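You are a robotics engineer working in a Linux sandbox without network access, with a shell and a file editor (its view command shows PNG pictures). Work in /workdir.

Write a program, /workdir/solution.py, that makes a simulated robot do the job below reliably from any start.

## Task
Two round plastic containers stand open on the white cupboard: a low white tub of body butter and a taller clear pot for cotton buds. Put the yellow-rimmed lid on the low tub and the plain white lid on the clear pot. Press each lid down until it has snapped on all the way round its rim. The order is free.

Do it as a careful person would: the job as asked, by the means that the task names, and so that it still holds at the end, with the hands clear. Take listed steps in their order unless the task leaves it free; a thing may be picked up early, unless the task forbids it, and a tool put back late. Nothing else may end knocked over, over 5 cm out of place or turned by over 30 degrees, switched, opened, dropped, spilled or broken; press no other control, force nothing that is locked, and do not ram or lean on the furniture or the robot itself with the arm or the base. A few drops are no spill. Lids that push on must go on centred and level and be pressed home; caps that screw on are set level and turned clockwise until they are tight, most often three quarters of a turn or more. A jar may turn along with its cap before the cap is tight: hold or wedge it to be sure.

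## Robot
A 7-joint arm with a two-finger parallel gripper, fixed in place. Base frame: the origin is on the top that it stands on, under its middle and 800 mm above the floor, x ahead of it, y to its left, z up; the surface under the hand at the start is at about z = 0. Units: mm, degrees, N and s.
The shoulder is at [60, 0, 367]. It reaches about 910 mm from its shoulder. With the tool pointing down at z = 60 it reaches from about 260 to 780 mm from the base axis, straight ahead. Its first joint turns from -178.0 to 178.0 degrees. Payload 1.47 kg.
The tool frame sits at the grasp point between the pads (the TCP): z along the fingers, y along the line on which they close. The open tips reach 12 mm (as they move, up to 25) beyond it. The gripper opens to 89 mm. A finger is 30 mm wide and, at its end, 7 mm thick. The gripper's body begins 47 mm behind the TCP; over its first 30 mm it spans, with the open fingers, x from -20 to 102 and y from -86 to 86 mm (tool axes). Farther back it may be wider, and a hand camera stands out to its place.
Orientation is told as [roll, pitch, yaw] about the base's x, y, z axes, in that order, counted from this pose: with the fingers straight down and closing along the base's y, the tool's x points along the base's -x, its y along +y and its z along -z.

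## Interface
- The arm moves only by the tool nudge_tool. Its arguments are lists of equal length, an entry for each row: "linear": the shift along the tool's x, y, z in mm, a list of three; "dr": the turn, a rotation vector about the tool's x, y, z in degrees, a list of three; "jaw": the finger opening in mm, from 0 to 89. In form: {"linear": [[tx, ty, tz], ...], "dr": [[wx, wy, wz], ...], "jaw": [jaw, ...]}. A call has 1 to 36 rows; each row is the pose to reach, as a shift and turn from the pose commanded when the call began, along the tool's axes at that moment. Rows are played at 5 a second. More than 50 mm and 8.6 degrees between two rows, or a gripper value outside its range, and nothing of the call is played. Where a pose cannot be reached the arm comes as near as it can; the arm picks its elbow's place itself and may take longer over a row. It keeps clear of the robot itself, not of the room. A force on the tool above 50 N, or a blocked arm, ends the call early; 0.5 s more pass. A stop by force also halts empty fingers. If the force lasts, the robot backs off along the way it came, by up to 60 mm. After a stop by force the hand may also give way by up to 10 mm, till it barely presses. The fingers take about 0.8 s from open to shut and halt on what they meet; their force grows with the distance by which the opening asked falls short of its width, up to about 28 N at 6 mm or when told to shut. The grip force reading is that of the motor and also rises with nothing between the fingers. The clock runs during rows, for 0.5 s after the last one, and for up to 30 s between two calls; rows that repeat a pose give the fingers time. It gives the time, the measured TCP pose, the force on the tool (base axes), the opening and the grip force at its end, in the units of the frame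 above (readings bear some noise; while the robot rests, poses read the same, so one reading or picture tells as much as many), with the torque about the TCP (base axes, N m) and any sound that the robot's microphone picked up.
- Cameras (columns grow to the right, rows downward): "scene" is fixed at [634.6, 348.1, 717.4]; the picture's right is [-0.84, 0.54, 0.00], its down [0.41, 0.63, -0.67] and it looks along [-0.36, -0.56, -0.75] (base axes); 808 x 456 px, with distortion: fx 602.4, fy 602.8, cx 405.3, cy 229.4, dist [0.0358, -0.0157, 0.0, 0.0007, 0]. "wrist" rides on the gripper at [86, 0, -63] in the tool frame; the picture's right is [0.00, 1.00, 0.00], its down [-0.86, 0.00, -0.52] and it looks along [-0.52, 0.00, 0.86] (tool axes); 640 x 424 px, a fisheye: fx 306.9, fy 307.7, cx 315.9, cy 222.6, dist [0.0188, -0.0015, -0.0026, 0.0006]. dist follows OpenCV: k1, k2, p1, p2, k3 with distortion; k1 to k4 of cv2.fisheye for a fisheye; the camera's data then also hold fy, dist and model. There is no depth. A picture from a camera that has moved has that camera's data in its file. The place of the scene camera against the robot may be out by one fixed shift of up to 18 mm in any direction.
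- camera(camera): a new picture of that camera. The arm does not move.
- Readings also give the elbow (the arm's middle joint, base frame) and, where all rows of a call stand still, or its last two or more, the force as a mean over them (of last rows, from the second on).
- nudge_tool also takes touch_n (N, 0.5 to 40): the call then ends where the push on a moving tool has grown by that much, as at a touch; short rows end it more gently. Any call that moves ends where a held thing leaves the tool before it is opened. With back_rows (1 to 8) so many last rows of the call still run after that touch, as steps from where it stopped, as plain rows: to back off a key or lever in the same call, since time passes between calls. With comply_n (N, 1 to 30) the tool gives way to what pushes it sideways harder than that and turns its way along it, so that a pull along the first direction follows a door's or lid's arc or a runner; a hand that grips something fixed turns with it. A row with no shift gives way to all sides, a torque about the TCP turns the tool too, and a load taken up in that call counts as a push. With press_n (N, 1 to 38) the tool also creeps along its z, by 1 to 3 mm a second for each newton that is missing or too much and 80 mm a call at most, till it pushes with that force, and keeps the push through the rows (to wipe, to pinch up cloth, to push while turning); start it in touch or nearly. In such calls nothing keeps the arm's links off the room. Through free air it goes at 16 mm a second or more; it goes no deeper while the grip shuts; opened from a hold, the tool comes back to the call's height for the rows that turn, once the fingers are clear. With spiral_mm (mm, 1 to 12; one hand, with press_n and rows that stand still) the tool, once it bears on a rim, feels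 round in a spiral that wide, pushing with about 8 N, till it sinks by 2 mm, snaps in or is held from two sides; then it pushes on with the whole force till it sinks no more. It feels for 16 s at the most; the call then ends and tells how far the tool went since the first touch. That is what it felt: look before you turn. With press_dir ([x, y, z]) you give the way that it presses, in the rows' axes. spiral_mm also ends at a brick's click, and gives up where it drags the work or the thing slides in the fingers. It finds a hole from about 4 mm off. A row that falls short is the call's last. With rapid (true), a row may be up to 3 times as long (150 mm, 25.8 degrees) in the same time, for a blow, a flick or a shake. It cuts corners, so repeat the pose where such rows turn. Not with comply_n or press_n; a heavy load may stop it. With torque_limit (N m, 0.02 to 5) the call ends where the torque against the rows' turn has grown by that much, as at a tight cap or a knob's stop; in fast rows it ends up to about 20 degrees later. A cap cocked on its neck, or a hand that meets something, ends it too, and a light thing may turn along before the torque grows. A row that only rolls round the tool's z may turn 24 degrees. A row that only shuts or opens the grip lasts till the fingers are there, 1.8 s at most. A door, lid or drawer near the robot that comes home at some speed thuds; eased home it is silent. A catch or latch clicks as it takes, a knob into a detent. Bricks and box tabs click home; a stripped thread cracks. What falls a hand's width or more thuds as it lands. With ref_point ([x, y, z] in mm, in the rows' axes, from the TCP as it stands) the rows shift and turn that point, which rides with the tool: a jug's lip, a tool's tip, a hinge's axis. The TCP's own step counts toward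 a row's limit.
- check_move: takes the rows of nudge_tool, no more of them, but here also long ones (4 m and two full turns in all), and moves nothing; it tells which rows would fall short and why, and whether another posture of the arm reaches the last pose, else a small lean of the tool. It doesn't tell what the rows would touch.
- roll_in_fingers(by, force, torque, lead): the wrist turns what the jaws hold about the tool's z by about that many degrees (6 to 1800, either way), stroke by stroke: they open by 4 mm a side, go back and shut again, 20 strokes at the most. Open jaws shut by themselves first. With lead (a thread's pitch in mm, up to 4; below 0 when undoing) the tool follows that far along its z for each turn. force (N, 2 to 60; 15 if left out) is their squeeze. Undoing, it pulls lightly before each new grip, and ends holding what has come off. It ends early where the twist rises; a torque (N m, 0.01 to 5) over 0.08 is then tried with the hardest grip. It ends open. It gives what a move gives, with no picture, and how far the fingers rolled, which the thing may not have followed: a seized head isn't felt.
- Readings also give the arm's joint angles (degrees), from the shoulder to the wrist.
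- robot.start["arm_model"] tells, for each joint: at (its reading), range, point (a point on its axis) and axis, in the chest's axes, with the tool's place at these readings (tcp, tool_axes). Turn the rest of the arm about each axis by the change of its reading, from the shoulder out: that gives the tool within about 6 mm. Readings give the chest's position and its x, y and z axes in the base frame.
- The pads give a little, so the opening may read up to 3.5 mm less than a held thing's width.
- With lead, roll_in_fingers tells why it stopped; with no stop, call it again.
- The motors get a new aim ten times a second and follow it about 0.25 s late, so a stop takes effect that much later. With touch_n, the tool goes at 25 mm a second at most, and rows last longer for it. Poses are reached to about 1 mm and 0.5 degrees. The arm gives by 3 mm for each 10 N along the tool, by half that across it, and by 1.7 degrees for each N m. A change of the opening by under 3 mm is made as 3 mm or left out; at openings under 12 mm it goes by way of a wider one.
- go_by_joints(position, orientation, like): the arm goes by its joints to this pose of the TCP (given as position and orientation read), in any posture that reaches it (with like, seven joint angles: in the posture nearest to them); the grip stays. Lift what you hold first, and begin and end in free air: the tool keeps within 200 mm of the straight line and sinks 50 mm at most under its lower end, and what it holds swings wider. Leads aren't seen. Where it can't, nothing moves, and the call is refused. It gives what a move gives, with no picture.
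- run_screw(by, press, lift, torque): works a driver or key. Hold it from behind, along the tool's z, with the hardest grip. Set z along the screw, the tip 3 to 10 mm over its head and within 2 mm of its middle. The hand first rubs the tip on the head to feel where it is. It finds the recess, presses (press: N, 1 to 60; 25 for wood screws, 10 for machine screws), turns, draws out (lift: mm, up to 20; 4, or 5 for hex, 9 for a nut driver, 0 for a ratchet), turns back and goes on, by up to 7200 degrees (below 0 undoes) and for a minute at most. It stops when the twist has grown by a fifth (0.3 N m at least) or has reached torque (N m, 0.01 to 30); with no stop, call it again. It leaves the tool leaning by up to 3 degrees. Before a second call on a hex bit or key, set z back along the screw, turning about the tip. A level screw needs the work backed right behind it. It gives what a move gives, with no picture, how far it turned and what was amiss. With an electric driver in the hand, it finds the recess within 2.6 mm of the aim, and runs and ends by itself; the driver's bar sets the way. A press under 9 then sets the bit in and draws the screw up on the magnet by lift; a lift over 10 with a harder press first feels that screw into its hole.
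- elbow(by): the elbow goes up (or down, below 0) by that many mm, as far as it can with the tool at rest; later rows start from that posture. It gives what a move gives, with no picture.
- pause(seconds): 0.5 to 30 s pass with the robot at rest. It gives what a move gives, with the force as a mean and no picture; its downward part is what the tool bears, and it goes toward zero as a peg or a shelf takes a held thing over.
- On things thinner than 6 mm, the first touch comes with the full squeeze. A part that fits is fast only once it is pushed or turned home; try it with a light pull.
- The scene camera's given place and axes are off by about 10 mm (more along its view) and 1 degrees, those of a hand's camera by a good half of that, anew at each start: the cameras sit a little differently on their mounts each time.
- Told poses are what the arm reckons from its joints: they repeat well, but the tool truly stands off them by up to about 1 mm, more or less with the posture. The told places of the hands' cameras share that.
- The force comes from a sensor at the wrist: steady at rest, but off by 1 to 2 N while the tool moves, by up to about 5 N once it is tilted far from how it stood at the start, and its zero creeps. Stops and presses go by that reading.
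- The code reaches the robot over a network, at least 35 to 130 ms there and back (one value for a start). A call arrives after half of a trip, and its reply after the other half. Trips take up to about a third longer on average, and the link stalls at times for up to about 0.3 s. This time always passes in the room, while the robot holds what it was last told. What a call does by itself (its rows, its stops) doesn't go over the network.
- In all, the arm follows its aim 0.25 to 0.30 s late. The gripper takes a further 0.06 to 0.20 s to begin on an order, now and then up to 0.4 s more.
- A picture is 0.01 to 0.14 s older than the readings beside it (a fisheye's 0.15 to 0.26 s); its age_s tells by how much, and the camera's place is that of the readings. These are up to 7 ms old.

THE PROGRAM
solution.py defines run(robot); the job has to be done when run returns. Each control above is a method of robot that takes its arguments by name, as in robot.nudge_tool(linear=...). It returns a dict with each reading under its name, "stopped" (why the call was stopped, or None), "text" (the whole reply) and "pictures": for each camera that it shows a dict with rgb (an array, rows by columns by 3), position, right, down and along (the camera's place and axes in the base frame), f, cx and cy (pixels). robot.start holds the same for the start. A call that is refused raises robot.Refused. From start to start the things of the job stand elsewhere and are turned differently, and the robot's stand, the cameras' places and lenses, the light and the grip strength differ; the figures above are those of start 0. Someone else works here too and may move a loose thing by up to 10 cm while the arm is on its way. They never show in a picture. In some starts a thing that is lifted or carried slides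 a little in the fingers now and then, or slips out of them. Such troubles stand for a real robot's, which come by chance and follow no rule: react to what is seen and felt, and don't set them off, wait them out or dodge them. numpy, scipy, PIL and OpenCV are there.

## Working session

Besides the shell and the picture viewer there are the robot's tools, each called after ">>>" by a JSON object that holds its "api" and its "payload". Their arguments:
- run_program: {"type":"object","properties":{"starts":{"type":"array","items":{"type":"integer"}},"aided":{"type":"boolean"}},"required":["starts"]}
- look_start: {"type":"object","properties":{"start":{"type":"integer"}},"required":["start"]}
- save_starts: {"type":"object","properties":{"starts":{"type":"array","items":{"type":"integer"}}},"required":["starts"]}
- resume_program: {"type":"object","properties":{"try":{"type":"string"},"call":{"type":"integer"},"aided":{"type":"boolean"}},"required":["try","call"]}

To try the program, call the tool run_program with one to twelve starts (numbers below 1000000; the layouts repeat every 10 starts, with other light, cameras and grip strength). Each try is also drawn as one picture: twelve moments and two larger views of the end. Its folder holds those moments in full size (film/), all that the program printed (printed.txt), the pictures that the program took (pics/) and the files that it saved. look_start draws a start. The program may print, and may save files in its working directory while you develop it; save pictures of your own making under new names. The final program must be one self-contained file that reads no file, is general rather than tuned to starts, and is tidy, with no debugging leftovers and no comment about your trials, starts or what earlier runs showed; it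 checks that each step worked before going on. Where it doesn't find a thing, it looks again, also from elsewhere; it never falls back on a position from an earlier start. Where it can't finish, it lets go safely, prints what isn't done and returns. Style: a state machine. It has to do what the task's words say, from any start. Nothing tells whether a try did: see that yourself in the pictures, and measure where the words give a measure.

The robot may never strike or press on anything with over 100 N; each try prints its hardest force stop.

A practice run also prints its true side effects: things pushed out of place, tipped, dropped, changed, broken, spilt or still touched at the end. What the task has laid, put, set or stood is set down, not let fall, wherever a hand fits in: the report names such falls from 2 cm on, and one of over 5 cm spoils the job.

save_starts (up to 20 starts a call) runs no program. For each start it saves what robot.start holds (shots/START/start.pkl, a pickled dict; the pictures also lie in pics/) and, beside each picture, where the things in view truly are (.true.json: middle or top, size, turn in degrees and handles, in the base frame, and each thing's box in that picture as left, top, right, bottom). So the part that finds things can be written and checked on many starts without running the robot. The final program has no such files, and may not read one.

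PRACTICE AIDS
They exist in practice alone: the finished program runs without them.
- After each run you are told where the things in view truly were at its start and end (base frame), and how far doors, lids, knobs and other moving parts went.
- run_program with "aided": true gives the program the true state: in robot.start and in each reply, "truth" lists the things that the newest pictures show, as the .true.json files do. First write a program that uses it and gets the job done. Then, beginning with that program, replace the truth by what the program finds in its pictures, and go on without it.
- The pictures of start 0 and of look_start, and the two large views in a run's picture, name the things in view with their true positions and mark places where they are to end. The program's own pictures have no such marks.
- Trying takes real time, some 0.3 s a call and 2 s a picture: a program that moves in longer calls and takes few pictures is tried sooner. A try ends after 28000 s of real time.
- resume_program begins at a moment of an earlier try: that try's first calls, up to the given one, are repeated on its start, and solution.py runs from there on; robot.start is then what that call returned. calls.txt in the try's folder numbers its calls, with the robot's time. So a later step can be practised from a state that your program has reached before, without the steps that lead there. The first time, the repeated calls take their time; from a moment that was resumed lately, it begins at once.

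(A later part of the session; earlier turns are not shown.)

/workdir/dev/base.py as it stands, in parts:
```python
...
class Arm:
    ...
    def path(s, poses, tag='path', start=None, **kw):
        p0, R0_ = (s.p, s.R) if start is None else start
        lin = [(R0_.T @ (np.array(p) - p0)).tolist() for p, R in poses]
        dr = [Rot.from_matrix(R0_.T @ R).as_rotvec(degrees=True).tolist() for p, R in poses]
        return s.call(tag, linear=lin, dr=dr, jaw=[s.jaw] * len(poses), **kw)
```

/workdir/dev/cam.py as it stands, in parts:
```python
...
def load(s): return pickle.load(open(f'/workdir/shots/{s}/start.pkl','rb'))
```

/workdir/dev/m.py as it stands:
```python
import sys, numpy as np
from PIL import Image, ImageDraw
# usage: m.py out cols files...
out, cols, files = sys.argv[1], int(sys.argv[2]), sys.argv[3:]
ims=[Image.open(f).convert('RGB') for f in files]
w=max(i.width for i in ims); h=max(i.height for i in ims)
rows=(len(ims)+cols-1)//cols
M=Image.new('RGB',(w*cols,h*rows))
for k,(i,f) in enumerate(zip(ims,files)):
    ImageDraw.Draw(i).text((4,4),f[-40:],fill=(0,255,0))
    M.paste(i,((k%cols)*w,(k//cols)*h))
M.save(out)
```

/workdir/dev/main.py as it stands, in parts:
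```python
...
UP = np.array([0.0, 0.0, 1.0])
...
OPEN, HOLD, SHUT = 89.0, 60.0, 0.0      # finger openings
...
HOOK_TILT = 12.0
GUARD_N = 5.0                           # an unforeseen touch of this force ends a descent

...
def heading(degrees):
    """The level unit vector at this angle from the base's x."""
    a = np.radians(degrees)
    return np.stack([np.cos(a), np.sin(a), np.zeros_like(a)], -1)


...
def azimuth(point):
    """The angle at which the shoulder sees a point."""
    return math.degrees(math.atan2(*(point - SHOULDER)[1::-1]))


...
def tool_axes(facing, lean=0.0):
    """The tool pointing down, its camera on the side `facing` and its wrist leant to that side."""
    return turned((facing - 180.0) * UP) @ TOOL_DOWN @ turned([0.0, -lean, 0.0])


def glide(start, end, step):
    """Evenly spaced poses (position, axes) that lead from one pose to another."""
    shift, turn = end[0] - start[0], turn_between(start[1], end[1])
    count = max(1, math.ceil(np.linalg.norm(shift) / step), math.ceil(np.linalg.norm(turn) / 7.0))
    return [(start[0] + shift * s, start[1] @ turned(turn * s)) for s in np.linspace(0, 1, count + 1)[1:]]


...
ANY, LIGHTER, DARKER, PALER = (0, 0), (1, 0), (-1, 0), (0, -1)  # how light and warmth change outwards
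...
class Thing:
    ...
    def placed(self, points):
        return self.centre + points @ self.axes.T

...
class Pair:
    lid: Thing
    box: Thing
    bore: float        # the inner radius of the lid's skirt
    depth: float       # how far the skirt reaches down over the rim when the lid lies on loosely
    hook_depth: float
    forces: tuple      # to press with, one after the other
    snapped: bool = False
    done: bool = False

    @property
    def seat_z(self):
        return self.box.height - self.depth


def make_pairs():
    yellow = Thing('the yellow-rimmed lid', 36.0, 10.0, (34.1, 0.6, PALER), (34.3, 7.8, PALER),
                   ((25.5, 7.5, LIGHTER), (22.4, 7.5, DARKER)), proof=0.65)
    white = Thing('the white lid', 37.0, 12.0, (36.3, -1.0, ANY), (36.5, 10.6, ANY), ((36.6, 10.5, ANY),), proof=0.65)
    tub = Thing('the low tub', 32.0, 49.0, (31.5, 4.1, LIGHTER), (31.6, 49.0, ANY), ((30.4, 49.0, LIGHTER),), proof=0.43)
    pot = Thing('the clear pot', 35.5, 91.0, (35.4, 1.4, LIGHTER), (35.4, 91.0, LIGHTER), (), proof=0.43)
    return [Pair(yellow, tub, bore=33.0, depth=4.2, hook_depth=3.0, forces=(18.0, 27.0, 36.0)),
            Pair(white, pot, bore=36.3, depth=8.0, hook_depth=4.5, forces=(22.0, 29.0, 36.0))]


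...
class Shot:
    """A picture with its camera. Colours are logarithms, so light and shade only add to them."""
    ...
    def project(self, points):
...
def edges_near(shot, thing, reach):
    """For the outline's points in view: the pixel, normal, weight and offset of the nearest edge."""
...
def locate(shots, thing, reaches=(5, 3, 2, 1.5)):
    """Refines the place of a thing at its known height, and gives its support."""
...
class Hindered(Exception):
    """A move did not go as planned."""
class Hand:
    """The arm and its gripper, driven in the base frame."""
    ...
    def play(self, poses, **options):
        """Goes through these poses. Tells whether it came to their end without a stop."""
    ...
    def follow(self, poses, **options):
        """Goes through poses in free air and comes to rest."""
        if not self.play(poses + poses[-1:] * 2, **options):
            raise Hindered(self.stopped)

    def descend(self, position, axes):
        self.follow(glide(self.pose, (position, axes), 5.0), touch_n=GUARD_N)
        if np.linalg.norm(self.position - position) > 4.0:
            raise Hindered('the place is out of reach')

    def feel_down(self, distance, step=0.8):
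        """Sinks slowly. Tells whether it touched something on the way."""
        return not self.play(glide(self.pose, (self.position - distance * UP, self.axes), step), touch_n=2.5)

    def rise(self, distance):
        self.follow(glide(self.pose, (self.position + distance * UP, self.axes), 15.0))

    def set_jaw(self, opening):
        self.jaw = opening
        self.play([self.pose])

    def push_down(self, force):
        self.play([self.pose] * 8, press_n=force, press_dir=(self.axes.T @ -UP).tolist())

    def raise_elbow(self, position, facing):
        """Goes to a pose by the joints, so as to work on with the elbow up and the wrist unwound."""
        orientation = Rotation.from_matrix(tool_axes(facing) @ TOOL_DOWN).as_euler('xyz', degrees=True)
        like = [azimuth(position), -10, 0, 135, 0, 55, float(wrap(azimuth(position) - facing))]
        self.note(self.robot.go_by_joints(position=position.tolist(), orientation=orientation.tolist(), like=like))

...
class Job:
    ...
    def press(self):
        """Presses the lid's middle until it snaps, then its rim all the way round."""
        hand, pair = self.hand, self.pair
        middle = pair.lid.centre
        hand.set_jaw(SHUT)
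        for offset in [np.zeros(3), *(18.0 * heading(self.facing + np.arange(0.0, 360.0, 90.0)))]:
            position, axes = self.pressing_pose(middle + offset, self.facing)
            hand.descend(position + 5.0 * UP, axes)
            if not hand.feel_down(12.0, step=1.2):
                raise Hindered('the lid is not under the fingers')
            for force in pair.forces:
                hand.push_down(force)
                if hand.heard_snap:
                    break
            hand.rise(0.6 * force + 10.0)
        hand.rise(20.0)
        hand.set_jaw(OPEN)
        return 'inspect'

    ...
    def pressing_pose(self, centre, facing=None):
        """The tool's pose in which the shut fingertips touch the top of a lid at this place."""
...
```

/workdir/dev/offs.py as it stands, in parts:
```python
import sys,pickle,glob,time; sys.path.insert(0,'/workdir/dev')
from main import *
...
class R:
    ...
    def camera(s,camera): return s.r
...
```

View /workdir/runs/013_start0/film.png

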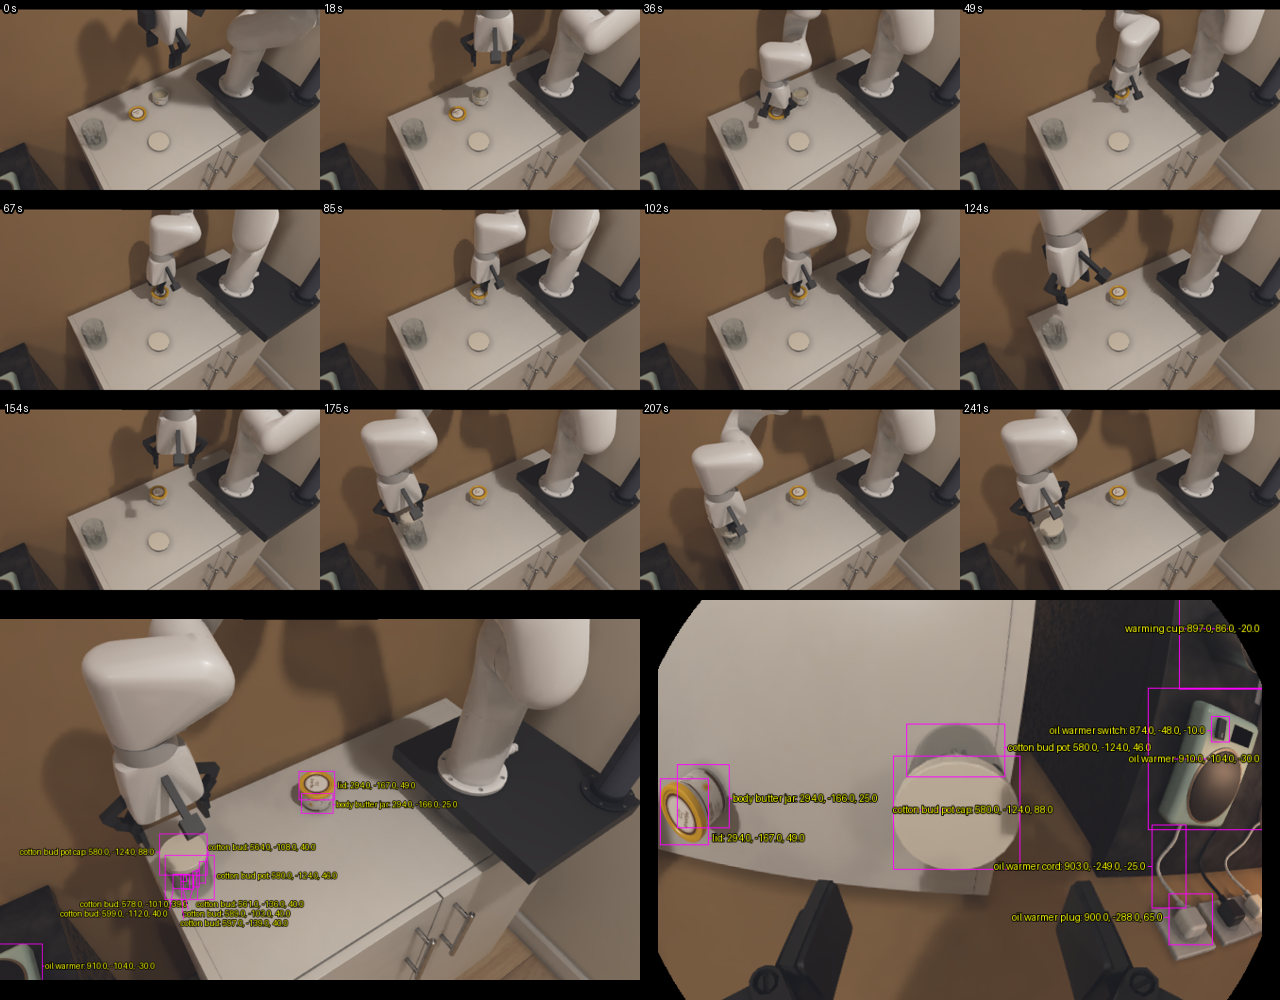

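```bash
cd /workdir; sed -n '151,200p' runs/013_start0/trace.txt | cut -c1-150 | sed 's/^   \. //' | grep -v "rise\|descend"; cat > dev/ov.py <<'E'
import sys,pickle; sys.path.insert(0,'/workdir/dev')
from main import *
def overlay(shot,things,crop=130,zoom=3):
    img=shot.lens['rgb'].copy(); c=shot.project(things[0].centre[None])[0].astype(int)
    img=cv2.resize(img,None,fx=zoom,fy=zoom,interpolation=cv2.INTER_CUBIC)
    for t in things:
        pts,pix,n,w,off=edges_near(shot,t,2.5)
        for p,ww,o in zip(shot.project(t.placed(pts)),w,off):
            cv2.circle(img,tuple(((p+0.5)*zoom-0.5).round().astype(int)),1,(0,255,0) if ww>0.5 and abs(o)<1.2 else (255,0,0),-1)
    img=cv2.copyMakeBorder(img,crop*zoom,crop*zoom,crop*zoom,crop*zoom,cv2.BORDER_CONSTANT)
    return img[c[1]*zoom:(c[1]+2*crop)*zoom,c[0]*zoom:(c[0]+2*crop)*zoom]
def save(ims,cols,out='/workdir/dev/v.png'):
    while len(ims)%cols: ims.append(np.zeros_like(ims[0]))
    cv2.imwrite(out,np.vstack([np.hstack(ims[i:i+cols]) for i in range(0,len(ims),cols)])[...,::-1])
E
python3 - <<'E'
import sys; sys.path.insert(0,'/workdir/dev')
from ov import *
log=pickle.load(open('/workdir/runs/013_start0/log.pkl','rb'))
me=np.array([0.65, -2.58, -0.7, 0.79, 0.28, -0.11]); P=make_pairs(); ims=[]
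for i,t,c in ((13,P[0].lid,[400.6,-150.6,0]),(70,P[1].lid,[400.7,-.3,0]),(30,P[0].lid,[288.4,-163.1,44.8]),(20,P[0].lid,[288.6,-161.4,77.2])):
    s=Shot(log[i][2]['pictures']['wrist'],me); t.centre=np.array(c,float); locate([s],t); ims.append(overlay(s,[t],110))
save(ims,2)
E
```

```text
STATE release
#95 set_jaw   t187 [579.7, -124.0, 103.4] [-0.4, 0.1, -85.8] F [-0.3, 0.1, -0.0] w 88.8  
STATE inspect
   roomiest 94 wall 90.0 room 80 things 165
#96 travel    t189 [579.4, -124.8, 169.9] [-0.1, 0.0, -86.3] F [0.2, -0.4, -0.4] w 88.8  
#97 camera jar[294, -166, 25]/0 pot[579, -124, 46]/0 cap[579, -124, 89]/0 lid[294, -167, 49]/0
#99 camera jar[294, -166, 25]/0 pot[579, -124, 46]/0 cap[579, -124, 89]/0 lid[294, -167, 49]/0
   locate_freely white lid [ 579.6 -123.6   84.2] tilt 0.5 sup 0.91
STATE press
#100 set_jaw   t193 [579.3, -123.8, 155.5] [-0.1, 0.0, -85.8] F [-0.0, -0.3, -0.3] w 0.0  
#102 feel_down t197 [580.0, -123.9, 119.6] [-0.1, 0.0, -85.8] F [-0.3, -0.2, 0.4] w 0.0 STOP stopped in row 9: the force on the tool changed by a
#103 push_down t200 [584.0, -124.6, 117.7] [0.7, -0.3, -85.7] F [-4.8, 0.9, 18.1] w 0.0  snap
#106 feel_down t205 [578.6, -105.9, 118.2] [0.0, -0.1, -86.3] F [0.0, -0.2, 0.2] w 0.0 STOP stopped in row 8: the force on the tool changed by as
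#107 push_down t207 [583.0, -106.6, 117.7] [0.7, -0.3, -86.3] F [-4.8, 0.6, 18.7] w 0.0  
#110 feel_down t213 [562.0, -125.2, 118.2] [0.3, 0.3, -85.9] F [-0.3, -0.3, 0.6] w 0.0 STOP stopped in row 9: the force on the tool changed by as
#111 push_down t215 [565.8, -126.0, 117.6] [0.8, 0.0, -85.9] F [-5.2, 0.8, 18.9] w 0.0  
#114 feel_down t222 [581.0, -141.3, 118.4] [0.0, -0.1, -85.8] F [-0.3, -0.3, 0.4] w 0.0 STOP stopped in row 10: the force on the tool changed by 
#115 push_down t224 [585.3, -143.0, 117.7] [0.8, -0.2, -85.7] F [-3.8, 0.5, 18.4] w 0.0  
#118 feel_down t230 [598.5, -122.9, 118.5] [-0.1, -0.1, -86.3] F [0.0, -0.2, 0.3] w 0.0 STOP stopped in row 9: the force on the tool changed by a
#119 push_down t232 [603.4, -123.2, 118.4] [0.8, -0.2, -86.3] F [-2.7, 0.4, 18.4] w 0.0  
#122 set_jaw   t236 [598.3, -122.1, 147.3] [0.0, -0.1, -86.3] F [-0.2, -0.4, -0.3] w 88.8  
STATE inspect
   roomiest 94 wall 90.0 room 80 things 165
#123 travel    t238 [579.3, -123.8, 170.5] [-0.4, 0.2, -85.8] F [-0.1, -0.5, 0.1] w 88.8  
#124 camera jar[294, -166, 25]/0 pot[580, -124, 46]/0 cap[580, -124, 88]/0 lid[294, -167, 49]/0
#126 camera jar[294, -166, 25]/0 pot[580, -124, 46]/0 cap[580, -124, 88]/0 lid[294, -167, 49]/0
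   locate_freely white lid [ 580.6 -123.3   83.1] tilt 0.4 sup 0.91
Done: the yellow-rimmed lid snapped on the low tub.
Done: the white lid snapped on the clear pot.
```

View /workdir/dev/v.png

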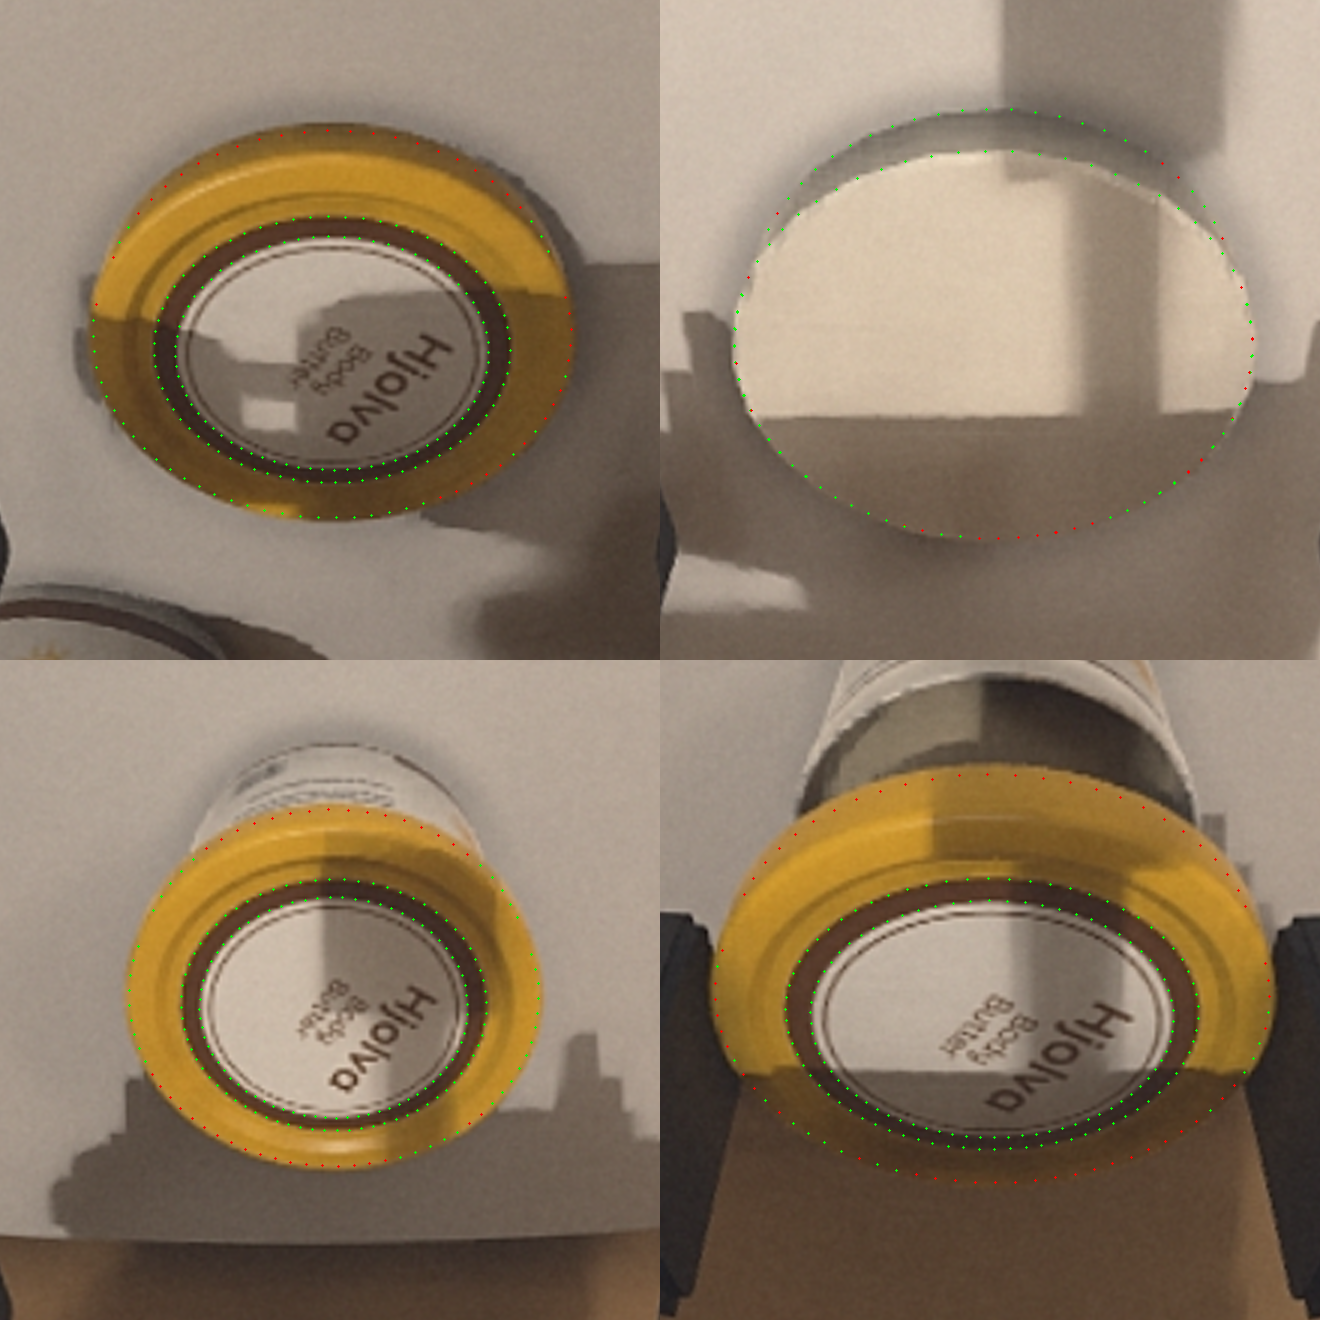

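```bash
cd /workdir; python3 - <<'E'
s=open('dev/main.py').read()
old=s[s.index("    def push_down(self, force):"):s.index("    def raise_elbow")]
new='''    def push_down(self, force):
        """Presses down and lets off again, on a slant that makes up for the arm's outward give."""
        way = -UP - GIVE_SLANT * heading(azimuth(self.position))
        way /= np.linalg.norm(way)
        self.play([self.pose] * 8, press_n=force, press_dir=(self.axes.T @ way).tolist())
        self.follow(glide(self.pose, (self.position - (0.6 * force + 5.0) * way, self.axes), 4.0))

'''
s=s.replace(old,new)
s=s.replace("GUARD_N = 5.0 ","GIVE_SLANT = 0.35                       # under load the arm gives outwards by this share of its give upwards\nGUARD_N = 5.0 ")
old=s[s.index("        for offset in [np.zeros(3), *(18.0"):s.index("        hand.rise(20.0)\n        hand.set_jaw(OPEN)")]
new='''        for offset in [np.zeros(3), *(18.0 * heading(self.facing + np.arange(0.0, 360.0, 90.0)))]:
            position, axes = self.pressing_pose(middle + offset, self.facing)
            for force in PRESS_N:
                hand.descend(position + 5.0 * UP, axes)
                if not hand.feel_down(12.0, step=1.2):
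                    raise Hindered('the lid is not under the fingers')
                hand.push_down(force)
                if hand.heard_snap:
                    break
'''
s=s.replace(old,new)
s=s.replace("GUARD_N = 5.0 ","PRESS_N = (20.0, 33.0)                  # the second is used only while the lid has not snapped\nGUARD_N = 5.0 ")
s=s.replace("    forces: tuple      # to press with, one after the other\n","").replace(", forces=(18.0, 27.0, 36.0)","").replace(", forces=(22.0, 29.0, 36.0)","")
s=s.replace("((36.6, 10.5, ANY),), proof=0.65)","((36.6, 10.5, ANY),), proof=0.55)")
open('dev/main.py','w').write(s)
E
cat dev/main.py dev/shim.py > solution.py
```

```text
(no output)
```

>>> {"api": "run_program", "payload": {"starts": [1,4,5,7], "aided": true}}

```text
start 1: the program ran to its end; ended at 219 s after 115 calls; force stops 0; side effects: none; picture: runs/014_start1/film.png
truly, at the start (base frame, mm): body butter jar middle [643.0, -125.0, 25.0], turned -161.0 degrees; cotton bud pot middle [554.0, -22.0, 46.0], turned -167.0 degrees
truly, at the end (base frame, mm): body butter jar middle [643.0, -129.0, 25.0], turned -161.0 degrees; cotton bud pot middle [554.0, -25.0, 46.0], turned -169.0 degrees; cotton bud pot cap middle [554.0, -25.0, 88.0], turned -116.0 degrees; cotton bud middle [570.0, -8.0, 40.0], turned 137.0 degrees; cotton bud middle [577.0, -21.0, 40.0], turned 101.0 degrees; cotton bud middle [557.0, -3.0, 40.0], turned 173.0 degrees; cotton bud middle [543.0, -5.0, 40.0], turned -151.0 degrees; cotton bud middle [575.0, -35.0, 40.0], turned 65.0 degrees; cotton bud middle [565.0, -45.0, 40.0], turned 29.0 degrees; lid middle [643.0, -129.0, 48.0], turned 180.0 degrees; oil warmer switch middle [924.0, -48.0, -10.0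], turned to -12.0 degrees (shut -12.0, open 12.0); warming cup middle [947.0, 86.0, -20.0], turned 60.0 degrees; hair oil bottle middle [900.0, 200.0, 4.0], turned 180.0 degrees
truly, parts that move: oil warmer switch turns from -12 (shut) to 12 (open) degrees: -12 at the start, -12 to -12 on the way, -12 at the end; left cupboard door turns from 0 (shut) to 108 (open) degrees: 0 at the start, 0 to 0 on the way, 0 at the end
orie surv pick aim seat rele insp pres insp surv pick aim seat rele insp pres insp
Done: the yellow-rimmed lid snapped on the low tub.
Done: the white lid snapped on the clear pot.

start 4: the program ran to its end; ended at 457 s after 212 calls; force stops 0; side effects: none; picture: runs/014_start4/film.png
truly, at the start (base frame, mm): body butter jar middle [583.0, -44.0, 25.0], turned 146.0 degrees; cotton bud pot middle [345.0, -5.0, 46.0], turned 50.0 degrees; cotton bud middle [366.0, -14.0, 40.0], turned 68.0 degrees; cotton bud middle [357.0, -25.0, 40.0], turned 32.0 degrees; cotton bud middle [367.0, 0.0, 40.0], turned 104.0 degrees; cotton bud middle [343.0, -28.0, 40.0], turned -4.0 degrees; cotton bud middle [360.0, 12.0, 40.0], turned 140.0 degrees; cotton bud middle [330.0, -23.0, 40.0], turned -40.0 degrees; cotton bud middle [347.0, 18.0, 40.0], turned 176.0 degrees; cotton bud middle [323.0, -11.0, 40.0], turned -76.0 degrees; cotton bud pot cap middle [450.0, 0.0, 6.0], turned 180.0 degrees; cotton bud middle [333.0, 14.0, 40.0], turned -148.0 degrees; cotton bud middle [324.0, 4.0, 40.0], turned -112.0 degrees; lid middle [450.0, -150.0, 5.0], turned 180.0 degrees
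truly, at the end (base frame, mm): body butter jar middle [583.0, -44.0, 25.0], turned 146.0 degrees; cotton bud pot middle [345.0, -5.0, 46.0], turned 50.0 degrees; cotton bud pot cap middle [478.0, -38.0, 6.0], turned 178.0 degrees; cotton bud middle [366.0, -14.0, 40.0], turned 68.0 degrees; cotton bud middle [367.0, 0.0, 40.0], turned 104.0 degrees; cotton bud middle [357.0, -25.0, 40.0], turned 32.0 degrees; cotton bud middle [360.0, 12.0, 40.0], turned 140.0 degrees; cotton bud middle [343.0, -28.0, 40.0], turned -4.0 degrees; cotton bud middle [347.0, 18.0, 40.0], turned 176.0 degrees; cotton bud middle [330.0, -23.0, 40.0], turned -40.0 degrees; lid middle [457.0, -151.0, 5.0], turned 152.0 degrees; cotton bud middle [333.0, 14.0, 40.0], turned -148.0 degrees; cotton bud middle [323.0, -11.0, 40.0], turned -76.0 degrees; cotton bud middle [324.0, 4.0, 40.0], turned -112.0 degrees
truly, parts that move: left cupboard door turns from 0 (shut) to 108 (open) degrees: 0 at the start, 0 to 0 on the way, 0 at the end
orie surv pick aim reco surv pick reco surv pick reco surv pick reco surv pick reco surv pick reco surv pick give surv pick reco surv pick reco surv pick aim put_ surv pick reco surv pick reco surv pick reco surv pick reco surv pick give
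Hindered in step pick: stopped in row 19: the arm was blocked (forearm on something outside); the commanded pose is now 
Hindered in step pick: stopped in row 19: the arm was blocked (forearm on something outside); the commanded pose is now 
Not done: the yellow-rimmed lid snapped on the low tub.
Not done: the white lid snapped on the clear pot.

start 5: the program ran to its end; ended at 483 s after 236 calls; force stops 0; side effects: none; picture: runs/014_start5/film.png
truly, at the start (base frame, mm): body butter jar middle [552.0, 318.0, 25.0], turned 97.0 degrees; cotton bud pot middle [362.0, 447.0, 46.0], turned 31.0 degrees; cotton bud middle [342.0, 435.0, 40.0], turned -59.0 degrees; cotton bud middle [353.0, 426.0, 40.0], turned -23.0 degrees; cotton bud middle [339.0, 449.0, 40.0], turned -95.0 degrees; cotton bud middle [367.0, 425.0, 40.0], turned 13.0 degrees; cotton bud pot cap middle [318.0, 318.0, 6.0], turned -135.0 degrees; cotton bud middle [345.0, 462.0, 40.0], turned -131.0 degrees; cotton bud middle [379.0, 432.0, 40.0], turned 49.0 degrees; cotton bud middle [357.0, 469.0, 40.0], turned -167.0 degrees; cotton bud middle [385.0, 445.0, 40.0], turned 85.0 degrees; cotton bud middle [371.0, 468.0, 40.0], turned 157.0 degrees; cotton bud middle [381.0, 459.0, 40.0], turned 121.0 degrees; lid middle [424.0, 212.0, 5.0], turned -135.0 degrees
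truly, at the end (base frame, mm): body butter jar middle [556.0, 315.0, 25.0], turned 97.0 degrees; cotton bud pot middle [362.0, 447.0, 46.0], turned 31.0 degrees; cotton bud pot cap middle [318.0, 318.0, 6.0], turned -135.0 degrees; cotton bud middle [353.0, 426.0, 40.0], turned -23.0 degrees; cotton bud middle [367.0, 425.0, 40.0], turned 13.0 degrees; cotton bud middle [342.0, 435.0, 40.0], turned -59.0 degrees; cotton bud middle [379.0, 432.0, 40.0], turned 49.0 degrees; cotton bud middle [339.0, 449.0, 40.0], turned -95.0 degrees; cotton bud middle [385.0, 445.0, 40.0], turned 85.0 degrees; cotton bud middle [345.0, 462.0, 40.0], turned -131.0 degrees; cotton bud middle [381.0, 459.0, 40.0], turned 121.0 degrees; cotton bud middle [357.0, 469.0, 40.0], turned -167.0 degrees; cotton bud middle [371.0, 468.0, 40.0], turned 157.0 degrees; lid middle [556.0, 315.0, 48.0], turned -124.0 degrees
truly, parts that move: oil warmer switch turns from -12 (shut) to 12 (open) degrees: -12 at the start, -12 to -12 on the way, -12 at the end; left cupboard door turns from 0 (shut) to 108 (open) degrees: 0 at the start, 0 to 0 on the way, 0 at the end
orie surv pick reco surv pick reco surv pick reco surv pick reco surv pick aim reco surv pick aim seat rele insp pres insp surv pick surv pick surv pick surv pick surv pick surv pick surv pick surv pick surv give
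Hindered in step pick: stopped in row 13: the arm was blocked (forearm on something outside); the commanded pose is now 
Hindered in step aim: stopped in row 11: the held thing left the tool; the commanded pose is now the measured one
Done: the yellow-rimmed lid snapped on the low tub.
Not done: the white lid snapped on the clear pot.

start 7: the program ran to its end; ended at 430 s after 222 calls; force stops 0; side effects: none; picture: runs/014_start7/film.png
truly, at the start (base frame, mm): body butter jar middle [585.0, -226.0, 25.0], turned -44.0 degrees; cotton bud pot middle [612.0, 69.0, 46.0], turned 24.0 degrees; lid middle [450.0, -150.0, 5.0], turned 180.0 degrees; cotton bud pot cap middle [450.0, 0.0, 6.0], turned 180.0 degrees; cotton bud middle [601.0, 49.0, 40.0], turned -30.0 degrees; cotton bud middle [591.0, 59.0, 40.0], turned -66.0 degrees; cotton bud middle [614.0, 46.0, 40.0], turned 6.0 degrees; cotton bud middle [590.0, 74.0, 40.0], turned -102.0 degrees; cotton bud middle [627.0, 52.0, 40.0], turned 42.0 degrees; cotton bud middle [597.0, 86.0, 40.0], turned -138.0 degrees; cotton bud middle [634.0, 64.0, 40.0], turned 78.0 degrees; cotton bud middle [610.0, 92.0, 40.0], turned -174.0 degrees; cotton bud middle [633.0, 78.0, 40.0], turned 114.0 degrees; cotton bud middle [624.0, 89.0, 40.0], turned 150.0 degrees
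truly, at the end (base frame, mm): body butter jar middle [599.0, -218.0, 25.0], turned -48.0 degrees; cotton bud pot middle [615.0, 64.0, 46.0], turned 21.0 degrees; cotton bud pot cap middle [615.0, 63.0, 89.0], turned -178.0 degrees; cotton bud middle [637.0, 57.0, 39.0], turned 75.0 degrees; cotton bud middle [636.0, 71.0, 39.0], turned 111.0 degrees; cotton bud middle [627.0, 83.0, 39.0], turned 147.0 degrees; cotton bud middle [613.0, 86.0, 39.0], turned -177.0 degrees; cotton bud middle [618.0, 41.0, 39.0], turned 3.0 degrees; cotton bud middle [600.0, 80.0, 39.0], turned -141.0 degrees; cotton bud middle [593.0, 58.0, 39.0], turned -69.0 degrees; lid middle [591.0, -62.0, 5.0], turned 149.0 degrees; hair oil bottle cap middle [900.0, 200.0, 52.0], turned 180.0 degrees; hair oil bottle middle [900.0, 200.0, 4.0], turned 180.0 degrees; oil warmer switch middle [924.0, -48.0, -10.0], turned to -12.0 degrees (shut -12.0, open 12.0); warming cup middle [947.0, 86.0, -20.0], turned 60.0 degrees; oil warmer middle [960.0, -104.0, -30.0], turned 180.0 degrees
truly, parts that move: oil warmer switch turns from -12 (shut) to 12 (open) degrees: -12 at the start, -12 to -12 on the way, -12 at the end; left cupboard door turns from 0 (shut) to 108 (open) degrees: 0 at the start, 0 to 0 on the way, 0 at the end
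orie surv pick aim seat aim seat aim seat put_ surv pick aim reco surv reco surv give surv pick aim seat aim seat aim seat rele insp pres insp pres insp pres insp give
Hindered in step aim: stopped in row 12: the arm was blocked (forearm on something outside); the commanded pose is now t
Hindered in step survey: stopped in row 7: the held thing left the tool; the commanded pose is now the measured one
Not done: the yellow-rimmed lid snapped on the low tub.
Not done: the white lid snapped on the clear pot.
```

```bash
cd /workdir; cat > dev/tr.py <<'E'
import sys,pickle,re
run=sys.argv[1]; a,b=int(sys.argv[2]),int(sys.argv[3]); joints=len(sys.argv)>4
log=pickle.load(open(f'/workdir/runs/{run}/log.pkl','rb')); n=0
for l in open(f'/workdir/runs/{run}/trace.txt'):
    m=re.match(r'   \. #(\d+)',l)
    if m: n=int(m.group(1))
    if a<=n<=b:
        l=l.rstrip().replace('   . ','').replace('stopped in row','row').replace('the force on the tool changed by as much a','touch').replace(', ',',')
        if m and joints and 'joint angles' in log[n][2]:
            r=log[n][2]; l=re.sub(r' F \[.*?\] w \S+','',l); l=l[:120]+' J'+str([int(v) for v in r['joint angles']]).replace(' ','')+' el'+str([int(v) for v in r['elbow']]).replace(' ','')
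        if joints and ('camera' in l or l.startswith('   search')): continue
        print(l[:190])
E
python3 dev/tr.py 014_start4 0 42 j
```

```text
STATE orient
#1 raise_elb t6 [342.6,37.7,290.1] [0.1,0.1,-61.4] J[7,-35,0,154,0,60,-111] el[-67,-17,635]
STATE survey
#2 travel    t8 [342.5,37.6,290.0] [0.1,0.1,-61.5] J[7,-35,0,154,0,60,-111] el[-67,-17,635]
#4 travel    t11 [544.2,56.7,288.9] [0.1,-0.1,-121.6] J[0,5,6,116,0,57,-51] el[140,7,653]
#6 travel    t15 [543.8,-54.2,290.7] [-0.1,-0.1,-61.3] J[-8,5,2,116,0,58,-124] el[139,-10,654]
#8 travel    t18 [353.2,-54.2,290.4] [0.2,-0.1,-121.7] J[-14,-32,3,152,2,59,-70] el[-49,32,641]
   calibrate [-1.93,5.11,7.75,0.19,0.3,-0.04]
   calibrate [-2.99,3.55,8.22,0.04,0.45,0.01]
STATE pick
   roomiest 93 wall 90.5 room 53 things 55
#10 travel    t25 [448.9,-150.3,169.3] [-0.3,0.3,-86.8] J[-16,6,-4,138,1,35,-115] el[138,-27,653]
   locate yellow-rimmed lid [ 449.3 -151.2    0. ] sup 0.99
#12 descend   t32 [449.8,-151.8,41.6] [-0.1,-0.1,-86.3] J[-18,27,-1,137,3,14,-117] el[233,-60,601]
   locate yellow-rimmed lid [ 449.2 -152.     0. ] sup 0.73
   calibrate [-2.23,2.38,8.38,-0.1,0.32,-0.02]
   locate yellow-rimmed lid [ 449.6 -150.9    0. ] sup 0.86
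#14 descend   t34 [450.0,-150.7,20.6] [-0.1,-0.1,-86.3] J[-19,31,-1,136,3,11,-117] el[247,-66,588]
#15 set_jaw   t36 [450.0,-150.8,20.9] [0.3,0.2,-86.3] J[-20,31,0,137,3,11,-117] el[247,-68,588]
#16 rise      t37 [449.9,-151.2,32.0] [0.3,0.2,-86.3] J[-20,29,0,137,3,12,-117] el[239,-66,595]
STATE aim
   roomiest 93 wall 90.5 room 158 things 47
#17 travel    t38 [449.3,-150.2,138.5] [0.4,0.2,-86.3] STOP row 6: the held thing left the tool; the commande J[-19,10,-1,140,1,29,-115] el[158,-36,645]
Hindered in step aim: row 6: the held thing left the tool; the commanded pose is now the measured one
STATE recover
#18 rise      t40 [449.3,-150.1,163.6] [0.3,0.2,-86.3] J[-19,6,-1,139,1,33,-115] el[140,-29,651]
#19 set_jaw   t41 [449.3,-150.1,163.5] [0.3,0.2,-86.3] J[-19,6,-1,139,1,33,-115] el[140,-29,651]
STATE survey
#20 travel    t46 [351.7,55.1,290.1] [0.0,0.1,-61.5] J[0,-33,10,152,6,60,-113] el[-56,11,640]
#22 travel    t49 [542.6,56.9,290.3] [0.2,-0.1,-121.5] J[-9,5,17,117,-2,57,-50] el[139,1,654]
#24 travel    t52 [543.3,-53.0,289.5] [0.1,0.1,-61.5] J[-19,5,13,117,-1,57,-123] el[138,-14,653]
#26 travel    t56 [353.4,-55.3,290.1] [0.0,-0.2,-121.3] J[-25,-33,13,152,8,60,-76] el[-41,62,640]
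STATE pick
   roomiest 93 wall 90.5 room 52 things 55
#28 travel    t61 [455.8,-151.8,169.9] [0.1,-0.1,-86.8] J[-29,6,8,138,-1,35,-112] el[138,-36,652]
   locate yellow-rimmed lid [ 456.2 -151.4    0. ] sup 0.99
#30 descend   t67 [461.6,-151.0,52.5] [0.6,-0.2,-86.4] STOP row 27: the arm was blocked; the commanded pose i J[-29,27,7,136,-10,16,-106] el[219,-82,604]
Hindered in step pick: row 27: the arm was blocked; the commanded pose is now the measured one
STATE recover
#31 rise      t69 [461.8,-152.0,76.9] [0.6,-0.2,-86.5] J[-30,22,8,137,-9,19,-107] el[203,-76,617]
#32 set_jaw   t70 [461.8,-152.0,76.8] [0.6,-0.2,-86.5] J[-30,22,8,137,-9,19,-107] el[203,-76,617]
STATE survey
#33 travel    t75 [351.7,55.2,290.5] [0.0,0.0,-61.5] J[-11,-34,20,152,13,61,-119] el[-61,43,635]
#35 travel    t78 [542.3,56.6,289.5] [0.2,0.1,-121.5] J[-24,6,32,117,-3,57,-48] el[139,-6,653]
#37 travel    t82 [543.7,-53.5,290.1] [-0.2,0.5,-61.8] J[-34,6,28,116,-3,58,-122] el[139,-23,653]
#39 travel    t85 [352.9,-55.3,289.5] [0.3,0.0,-121.0] J[-39,-36,26,152,17,61,-84] el[-30,105,630]
STATE pick
   roomiest 93 wall 90.5 room 52 things 55
#41 travel    t90 [455.9,-153.3,169.5] [-0.1,-0.1,-86.9] J[-47,7,26,137,-6,35,-109] el[135,-48,651]
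   locate yellow-rimmed lid [ 456.5 -151.4    0. ] sup 0.99
```

```bash
cd /workdir; python3 dev/tr.py 014_start5 0 14 j
```

```text
STATE orient
#1 raise_elb t2 [218.6,274.0,290.2] [0.0,0.1,-20.1] J[59,-28,0,149,0,58,-100] el[12,-77,650]
STATE survey
#2 travel    t3 [219.8,273.7,290.0] [-0.1,0.1,-20.1] J[59,-28,0,149,0,58,-100] el[12,-77,650]
#4 travel    t7 [343.7,416.9,290.4] [0.1,-0.1,-79.6] J[51,8,4,112,0,58,-43] el[116,77,649]
#6 travel    t10 [422.3,341.5,289.8] [0.1,0.1,-20.4] J[40,7,3,114,0,58,-116] el[127,60,650]
#8 travel    t14 [285.3,206.7,289.9] [0.0,0.1,-79.7] J[38,-30,4,151,2,59,-60] el[-24,-61,645]
   calibrate [5.52,-1.37,13.34,-0.64,0.58,-0.15]
   calibrate [5.69,-1.23,13.35,-0.61,0.54,-0.15]
STATE pick
   roomiest 135 wall 135.0 room 55 things 47
#10 travel    t20 [426.2,212.3,170.0] [0.1,-0.4,-45.1] J[32,6,-2,138,0,34,-104] el[133,44,652]
   locate yellow-rimmed lid [425.6 213.    0. ] sup 0.99
#12 descend   t26 [425.0,213.8,42.4] [-0.2,0.0,-45.1] J[30,28,0,136,0,15,-104] el[218,94,599]
   locate yellow-rimmed lid [425.5 212.7   0. ] sup 0.68
   calibrate [5.7,-1.68,13.54,-0.65,0.55,-0.17]
   locate yellow-rimmed lid [425.2 213.1   0. ] sup 0.76
#14 descend   t28 [425.8,219.7,35.9] [0.5,-0.1,-44.4] STOP row 5: the arm was blocked; the commanded pose is J[30,29,0,136,0,13,-104] el[222,98,596]
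Hindered in step pick: row 5: the arm was blocked; the commanded pose is now the measured one
STATE recover
```

View /workdir/runs/014_start4/film.png

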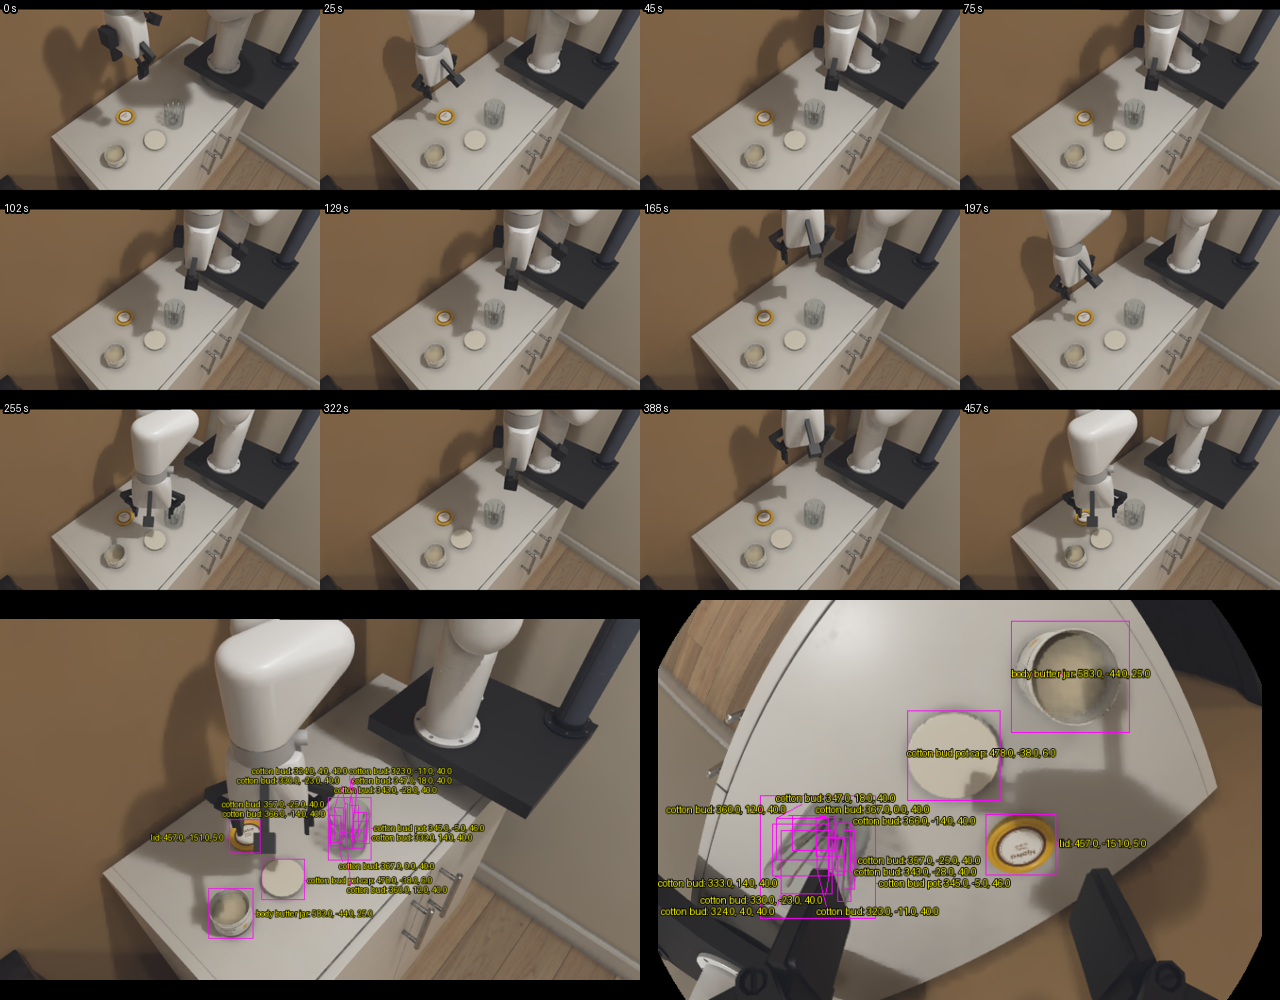

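```bash
cd /workdir; cat > dev/e7.py <<'E'

def run(robot):
    hand = Hand(robot)
    hand.raise_elbow(np.array([400., 60, 330]), 90)
    for p, facing, lean in (([400, 60, 420], 90, 50), ([500, 60, 500], 90, 60), ([560, 0, 450], 30, 60), ([560, 0, 500], 0, 60)):
        hand.follow(glide(hand.pose, (np.array(p, float), tool_axes(facing, lean)), 30))
        robot.camera(camera='wrist')
    robot.camera(camera='scene')
E
cat dev/main.py dev/e7.py dev/shim.py > solution.py; grep -h STOP runs/014_start[457]/trace.txt | grep -c blocked; python3 - <<'E'
import pickle,numpy as np
for s in (4,5,7):
    log=pickle.load(open(f'/workdir/runs/014_start{s}/log.pkl','rb'))
    for i,(n,kw,r,who) in enumerate(log):
        if r.get('stopped') and 'blocked' in r['stopped']: print(s,i,r['position'],[int(v) for v in r['elbow']],[int(v) for v in r['joint angles']],r['stopped'][19:70])
E
```

```text
22
4 30 [461.6, -151.0, 52.5] [219, -82, 604] [-29, 27, 7, 136, -10, 16, -106] the arm was blocked; the commanded pose is now the 
4 43 [460.7, -155.8, 89.5] [182, -96, 621] [-44, 21, 21, 137, -22, 22, -98] the arm was blocked (forearm on something outside);
4 56 [460.8, -155.7, 115.8] [155, -110, 627] [-62, 20, 38, 137, -29, 28, -93] the arm was blocked (forearm on something outside);
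4 69 [459.0, -155.4, 118.9] [151, -112, 626] [-64, 20, 41, 137, -29, 29, -93] the arm was blocked (forearm on something outside);
4 82 [459.8, -156.5, 111.5] [159, -108, 625] [-59, 20, 35, 137, -28, 27, -93] the arm was blocked (forearm on something outside);
4 95 [459.4, -156.8, 111.7] [159, -107, 626] [-59, 20, 35, 137, -28, 27, -93] the arm was blocked (forearm on something outside);
4 110 [454.0, -3.2, 38.0] [230, -88, 594] [-34, 31, 26, 139, -50, 18, -1] he arm was blocked (forearm on something outside); 
4 125 [453.0, -2.6, 41.2] [225, -102, 592] [-40, 31, 31, 139, -54, 20, 1] he arm was blocked (forearm on something outside); 
4 146 [468.3, -29.7, 39.2] [229, -101, 589] [-37, 32, 26, 136, -49, 19, 0] the arm was blocked (forearm on something outside);
4 158 [480.4, -38.6, 90.3] [193, -110, 610] [-51, 27, 42, 136, -41, 28, -18] the arm was blocked (forearm on something outside);
4 171 [481.4, -38.5, 91.6] [192, -110, 609] [-51, 27, 42, 136, -41, 28, -19] the arm was blocked (forearm on something outside);
4 184 [480.7, -35.5, 77.8] [203, -106, 606] [-47, 28, 37, 136, -42, 25, -18] the arm was blocked (forearm on something outside);
4 197 [480.4, -38.4, 89.6] [193, -109, 610] [-51, 27, 41, 136, -41, 27, -18] the arm was blocked (forearm on something outside);
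4 210 [481.2, -37.1, 89.3] [196, -97, 613] [-46, 25, 37, 136, -36, 26, -22] the arm was blocked (forearm on something outside);
5 14 [425.8, 219.7, 35.9] [222, 98, 596] [30, 29, 0, 136, 0, 13, -104] he arm was blocked; the commanded pose is now the m
5 27 [430.3, 217.0, 78.4] [207, 62, 619] [20, 22, 8, 138, -10, 18, -97] the arm was blocked (forearm on something outside);
5 40 [430.7, 215.3, 99.4] [202, 37, 625] [7, 19, 20, 137, -18, 23, -90] the arm was blocked (forearm on something outside);
5 53 [430.2, 212.7, 124.4] [198, 0, 631] [-14, 19, 42, 137, -28, 29, -83] the arm was blocked (forearm on something outside);
7 23 [590.3, -216.0, 71.9] [275, -75, 557] [-18, 40, -1, 106, -13, 29, -101] he arm was blocked (forearm on something outside); 
7 32 [594.6, -213.0, 71.5] [282, -63, 555] [-14, 40, -5, 106, -10, 29, -103] he arm was blocked (forearm on something outside); 
7 42 [601.1, -216.8, 70.8] [281, -75, 550] [-18, 41, -2, 103, -10, 31, -104] he arm was blocked (forearm on something outside); 
7 66 [605.4, -217.5, 137.4] [249, -93, 577] [-28, 34, 9, 102, -16, 40, -100] the arm was blocked (forearm on something outside);
```

>>> {"api": "run_program", "payload": {"starts": [4], "aided": true}}

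```text
start 4: the program ran to its end; ended at 14 s after 10 calls; force stops 0; side effects: none; picture: runs/015_start4/film.png
truly, at the start (base frame, mm): body butter jar middle [583.0, -44.0, 25.0], turned 146.0 degrees; cotton bud pot middle [345.0, -5.0, 46.0], turned 50.0 degrees; cotton bud middle [366.0, -14.0, 40.0], turned 68.0 degrees; cotton bud middle [357.0, -25.0, 40.0], turned 32.0 degrees; cotton bud middle [367.0, 0.0, 40.0], turned 104.0 degrees; cotton bud middle [343.0, -28.0, 40.0], turned -4.0 degrees; cotton bud middle [360.0, 12.0, 40.0], turned 140.0 degrees; cotton bud middle [330.0, -23.0, 40.0], turned -40.0 degrees; cotton bud middle [347.0, 18.0, 40.0], turned 176.0 degrees; cotton bud middle [323.0, -11.0, 40.0], turned -76.0 degrees; cotton bud pot cap middle [450.0, 0.0, 6.0], turned 180.0 degrees; cotton bud middle [333.0, 14.0, 40.0], turned -148.0 degrees; cotton bud middle [324.0, 4.0, 40.0], turned -112.0 degrees; lid middle [450.0, -150.0, 5.0], turned 180.0 degrees
truly, at the end (base frame, mm): body butter jar middle [583.0, -44.0, 25.0], turned 146.0 degrees; cotton bud pot middle [345.0, -5.0, 46.0], turned 50.0 degrees
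```

```bash
cd /workdir; ls runs/015_start4/pics/*.png; python3 dev/m.py dev/v.png 2 $(ls runs/015_start4/pics/*wrist.png | tail -4) 
```

```text
runs/015_start4/pics/000_scene.png
runs/015_start4/pics/000_wrist.png
runs/015_start4/pics/004_wrist.png
runs/015_start4/pics/006_wrist.png
runs/015_start4/pics/008_wrist.png
runs/015_start4/pics/011_wrist.png
runs/015_start4/pics/012_scene.png
```

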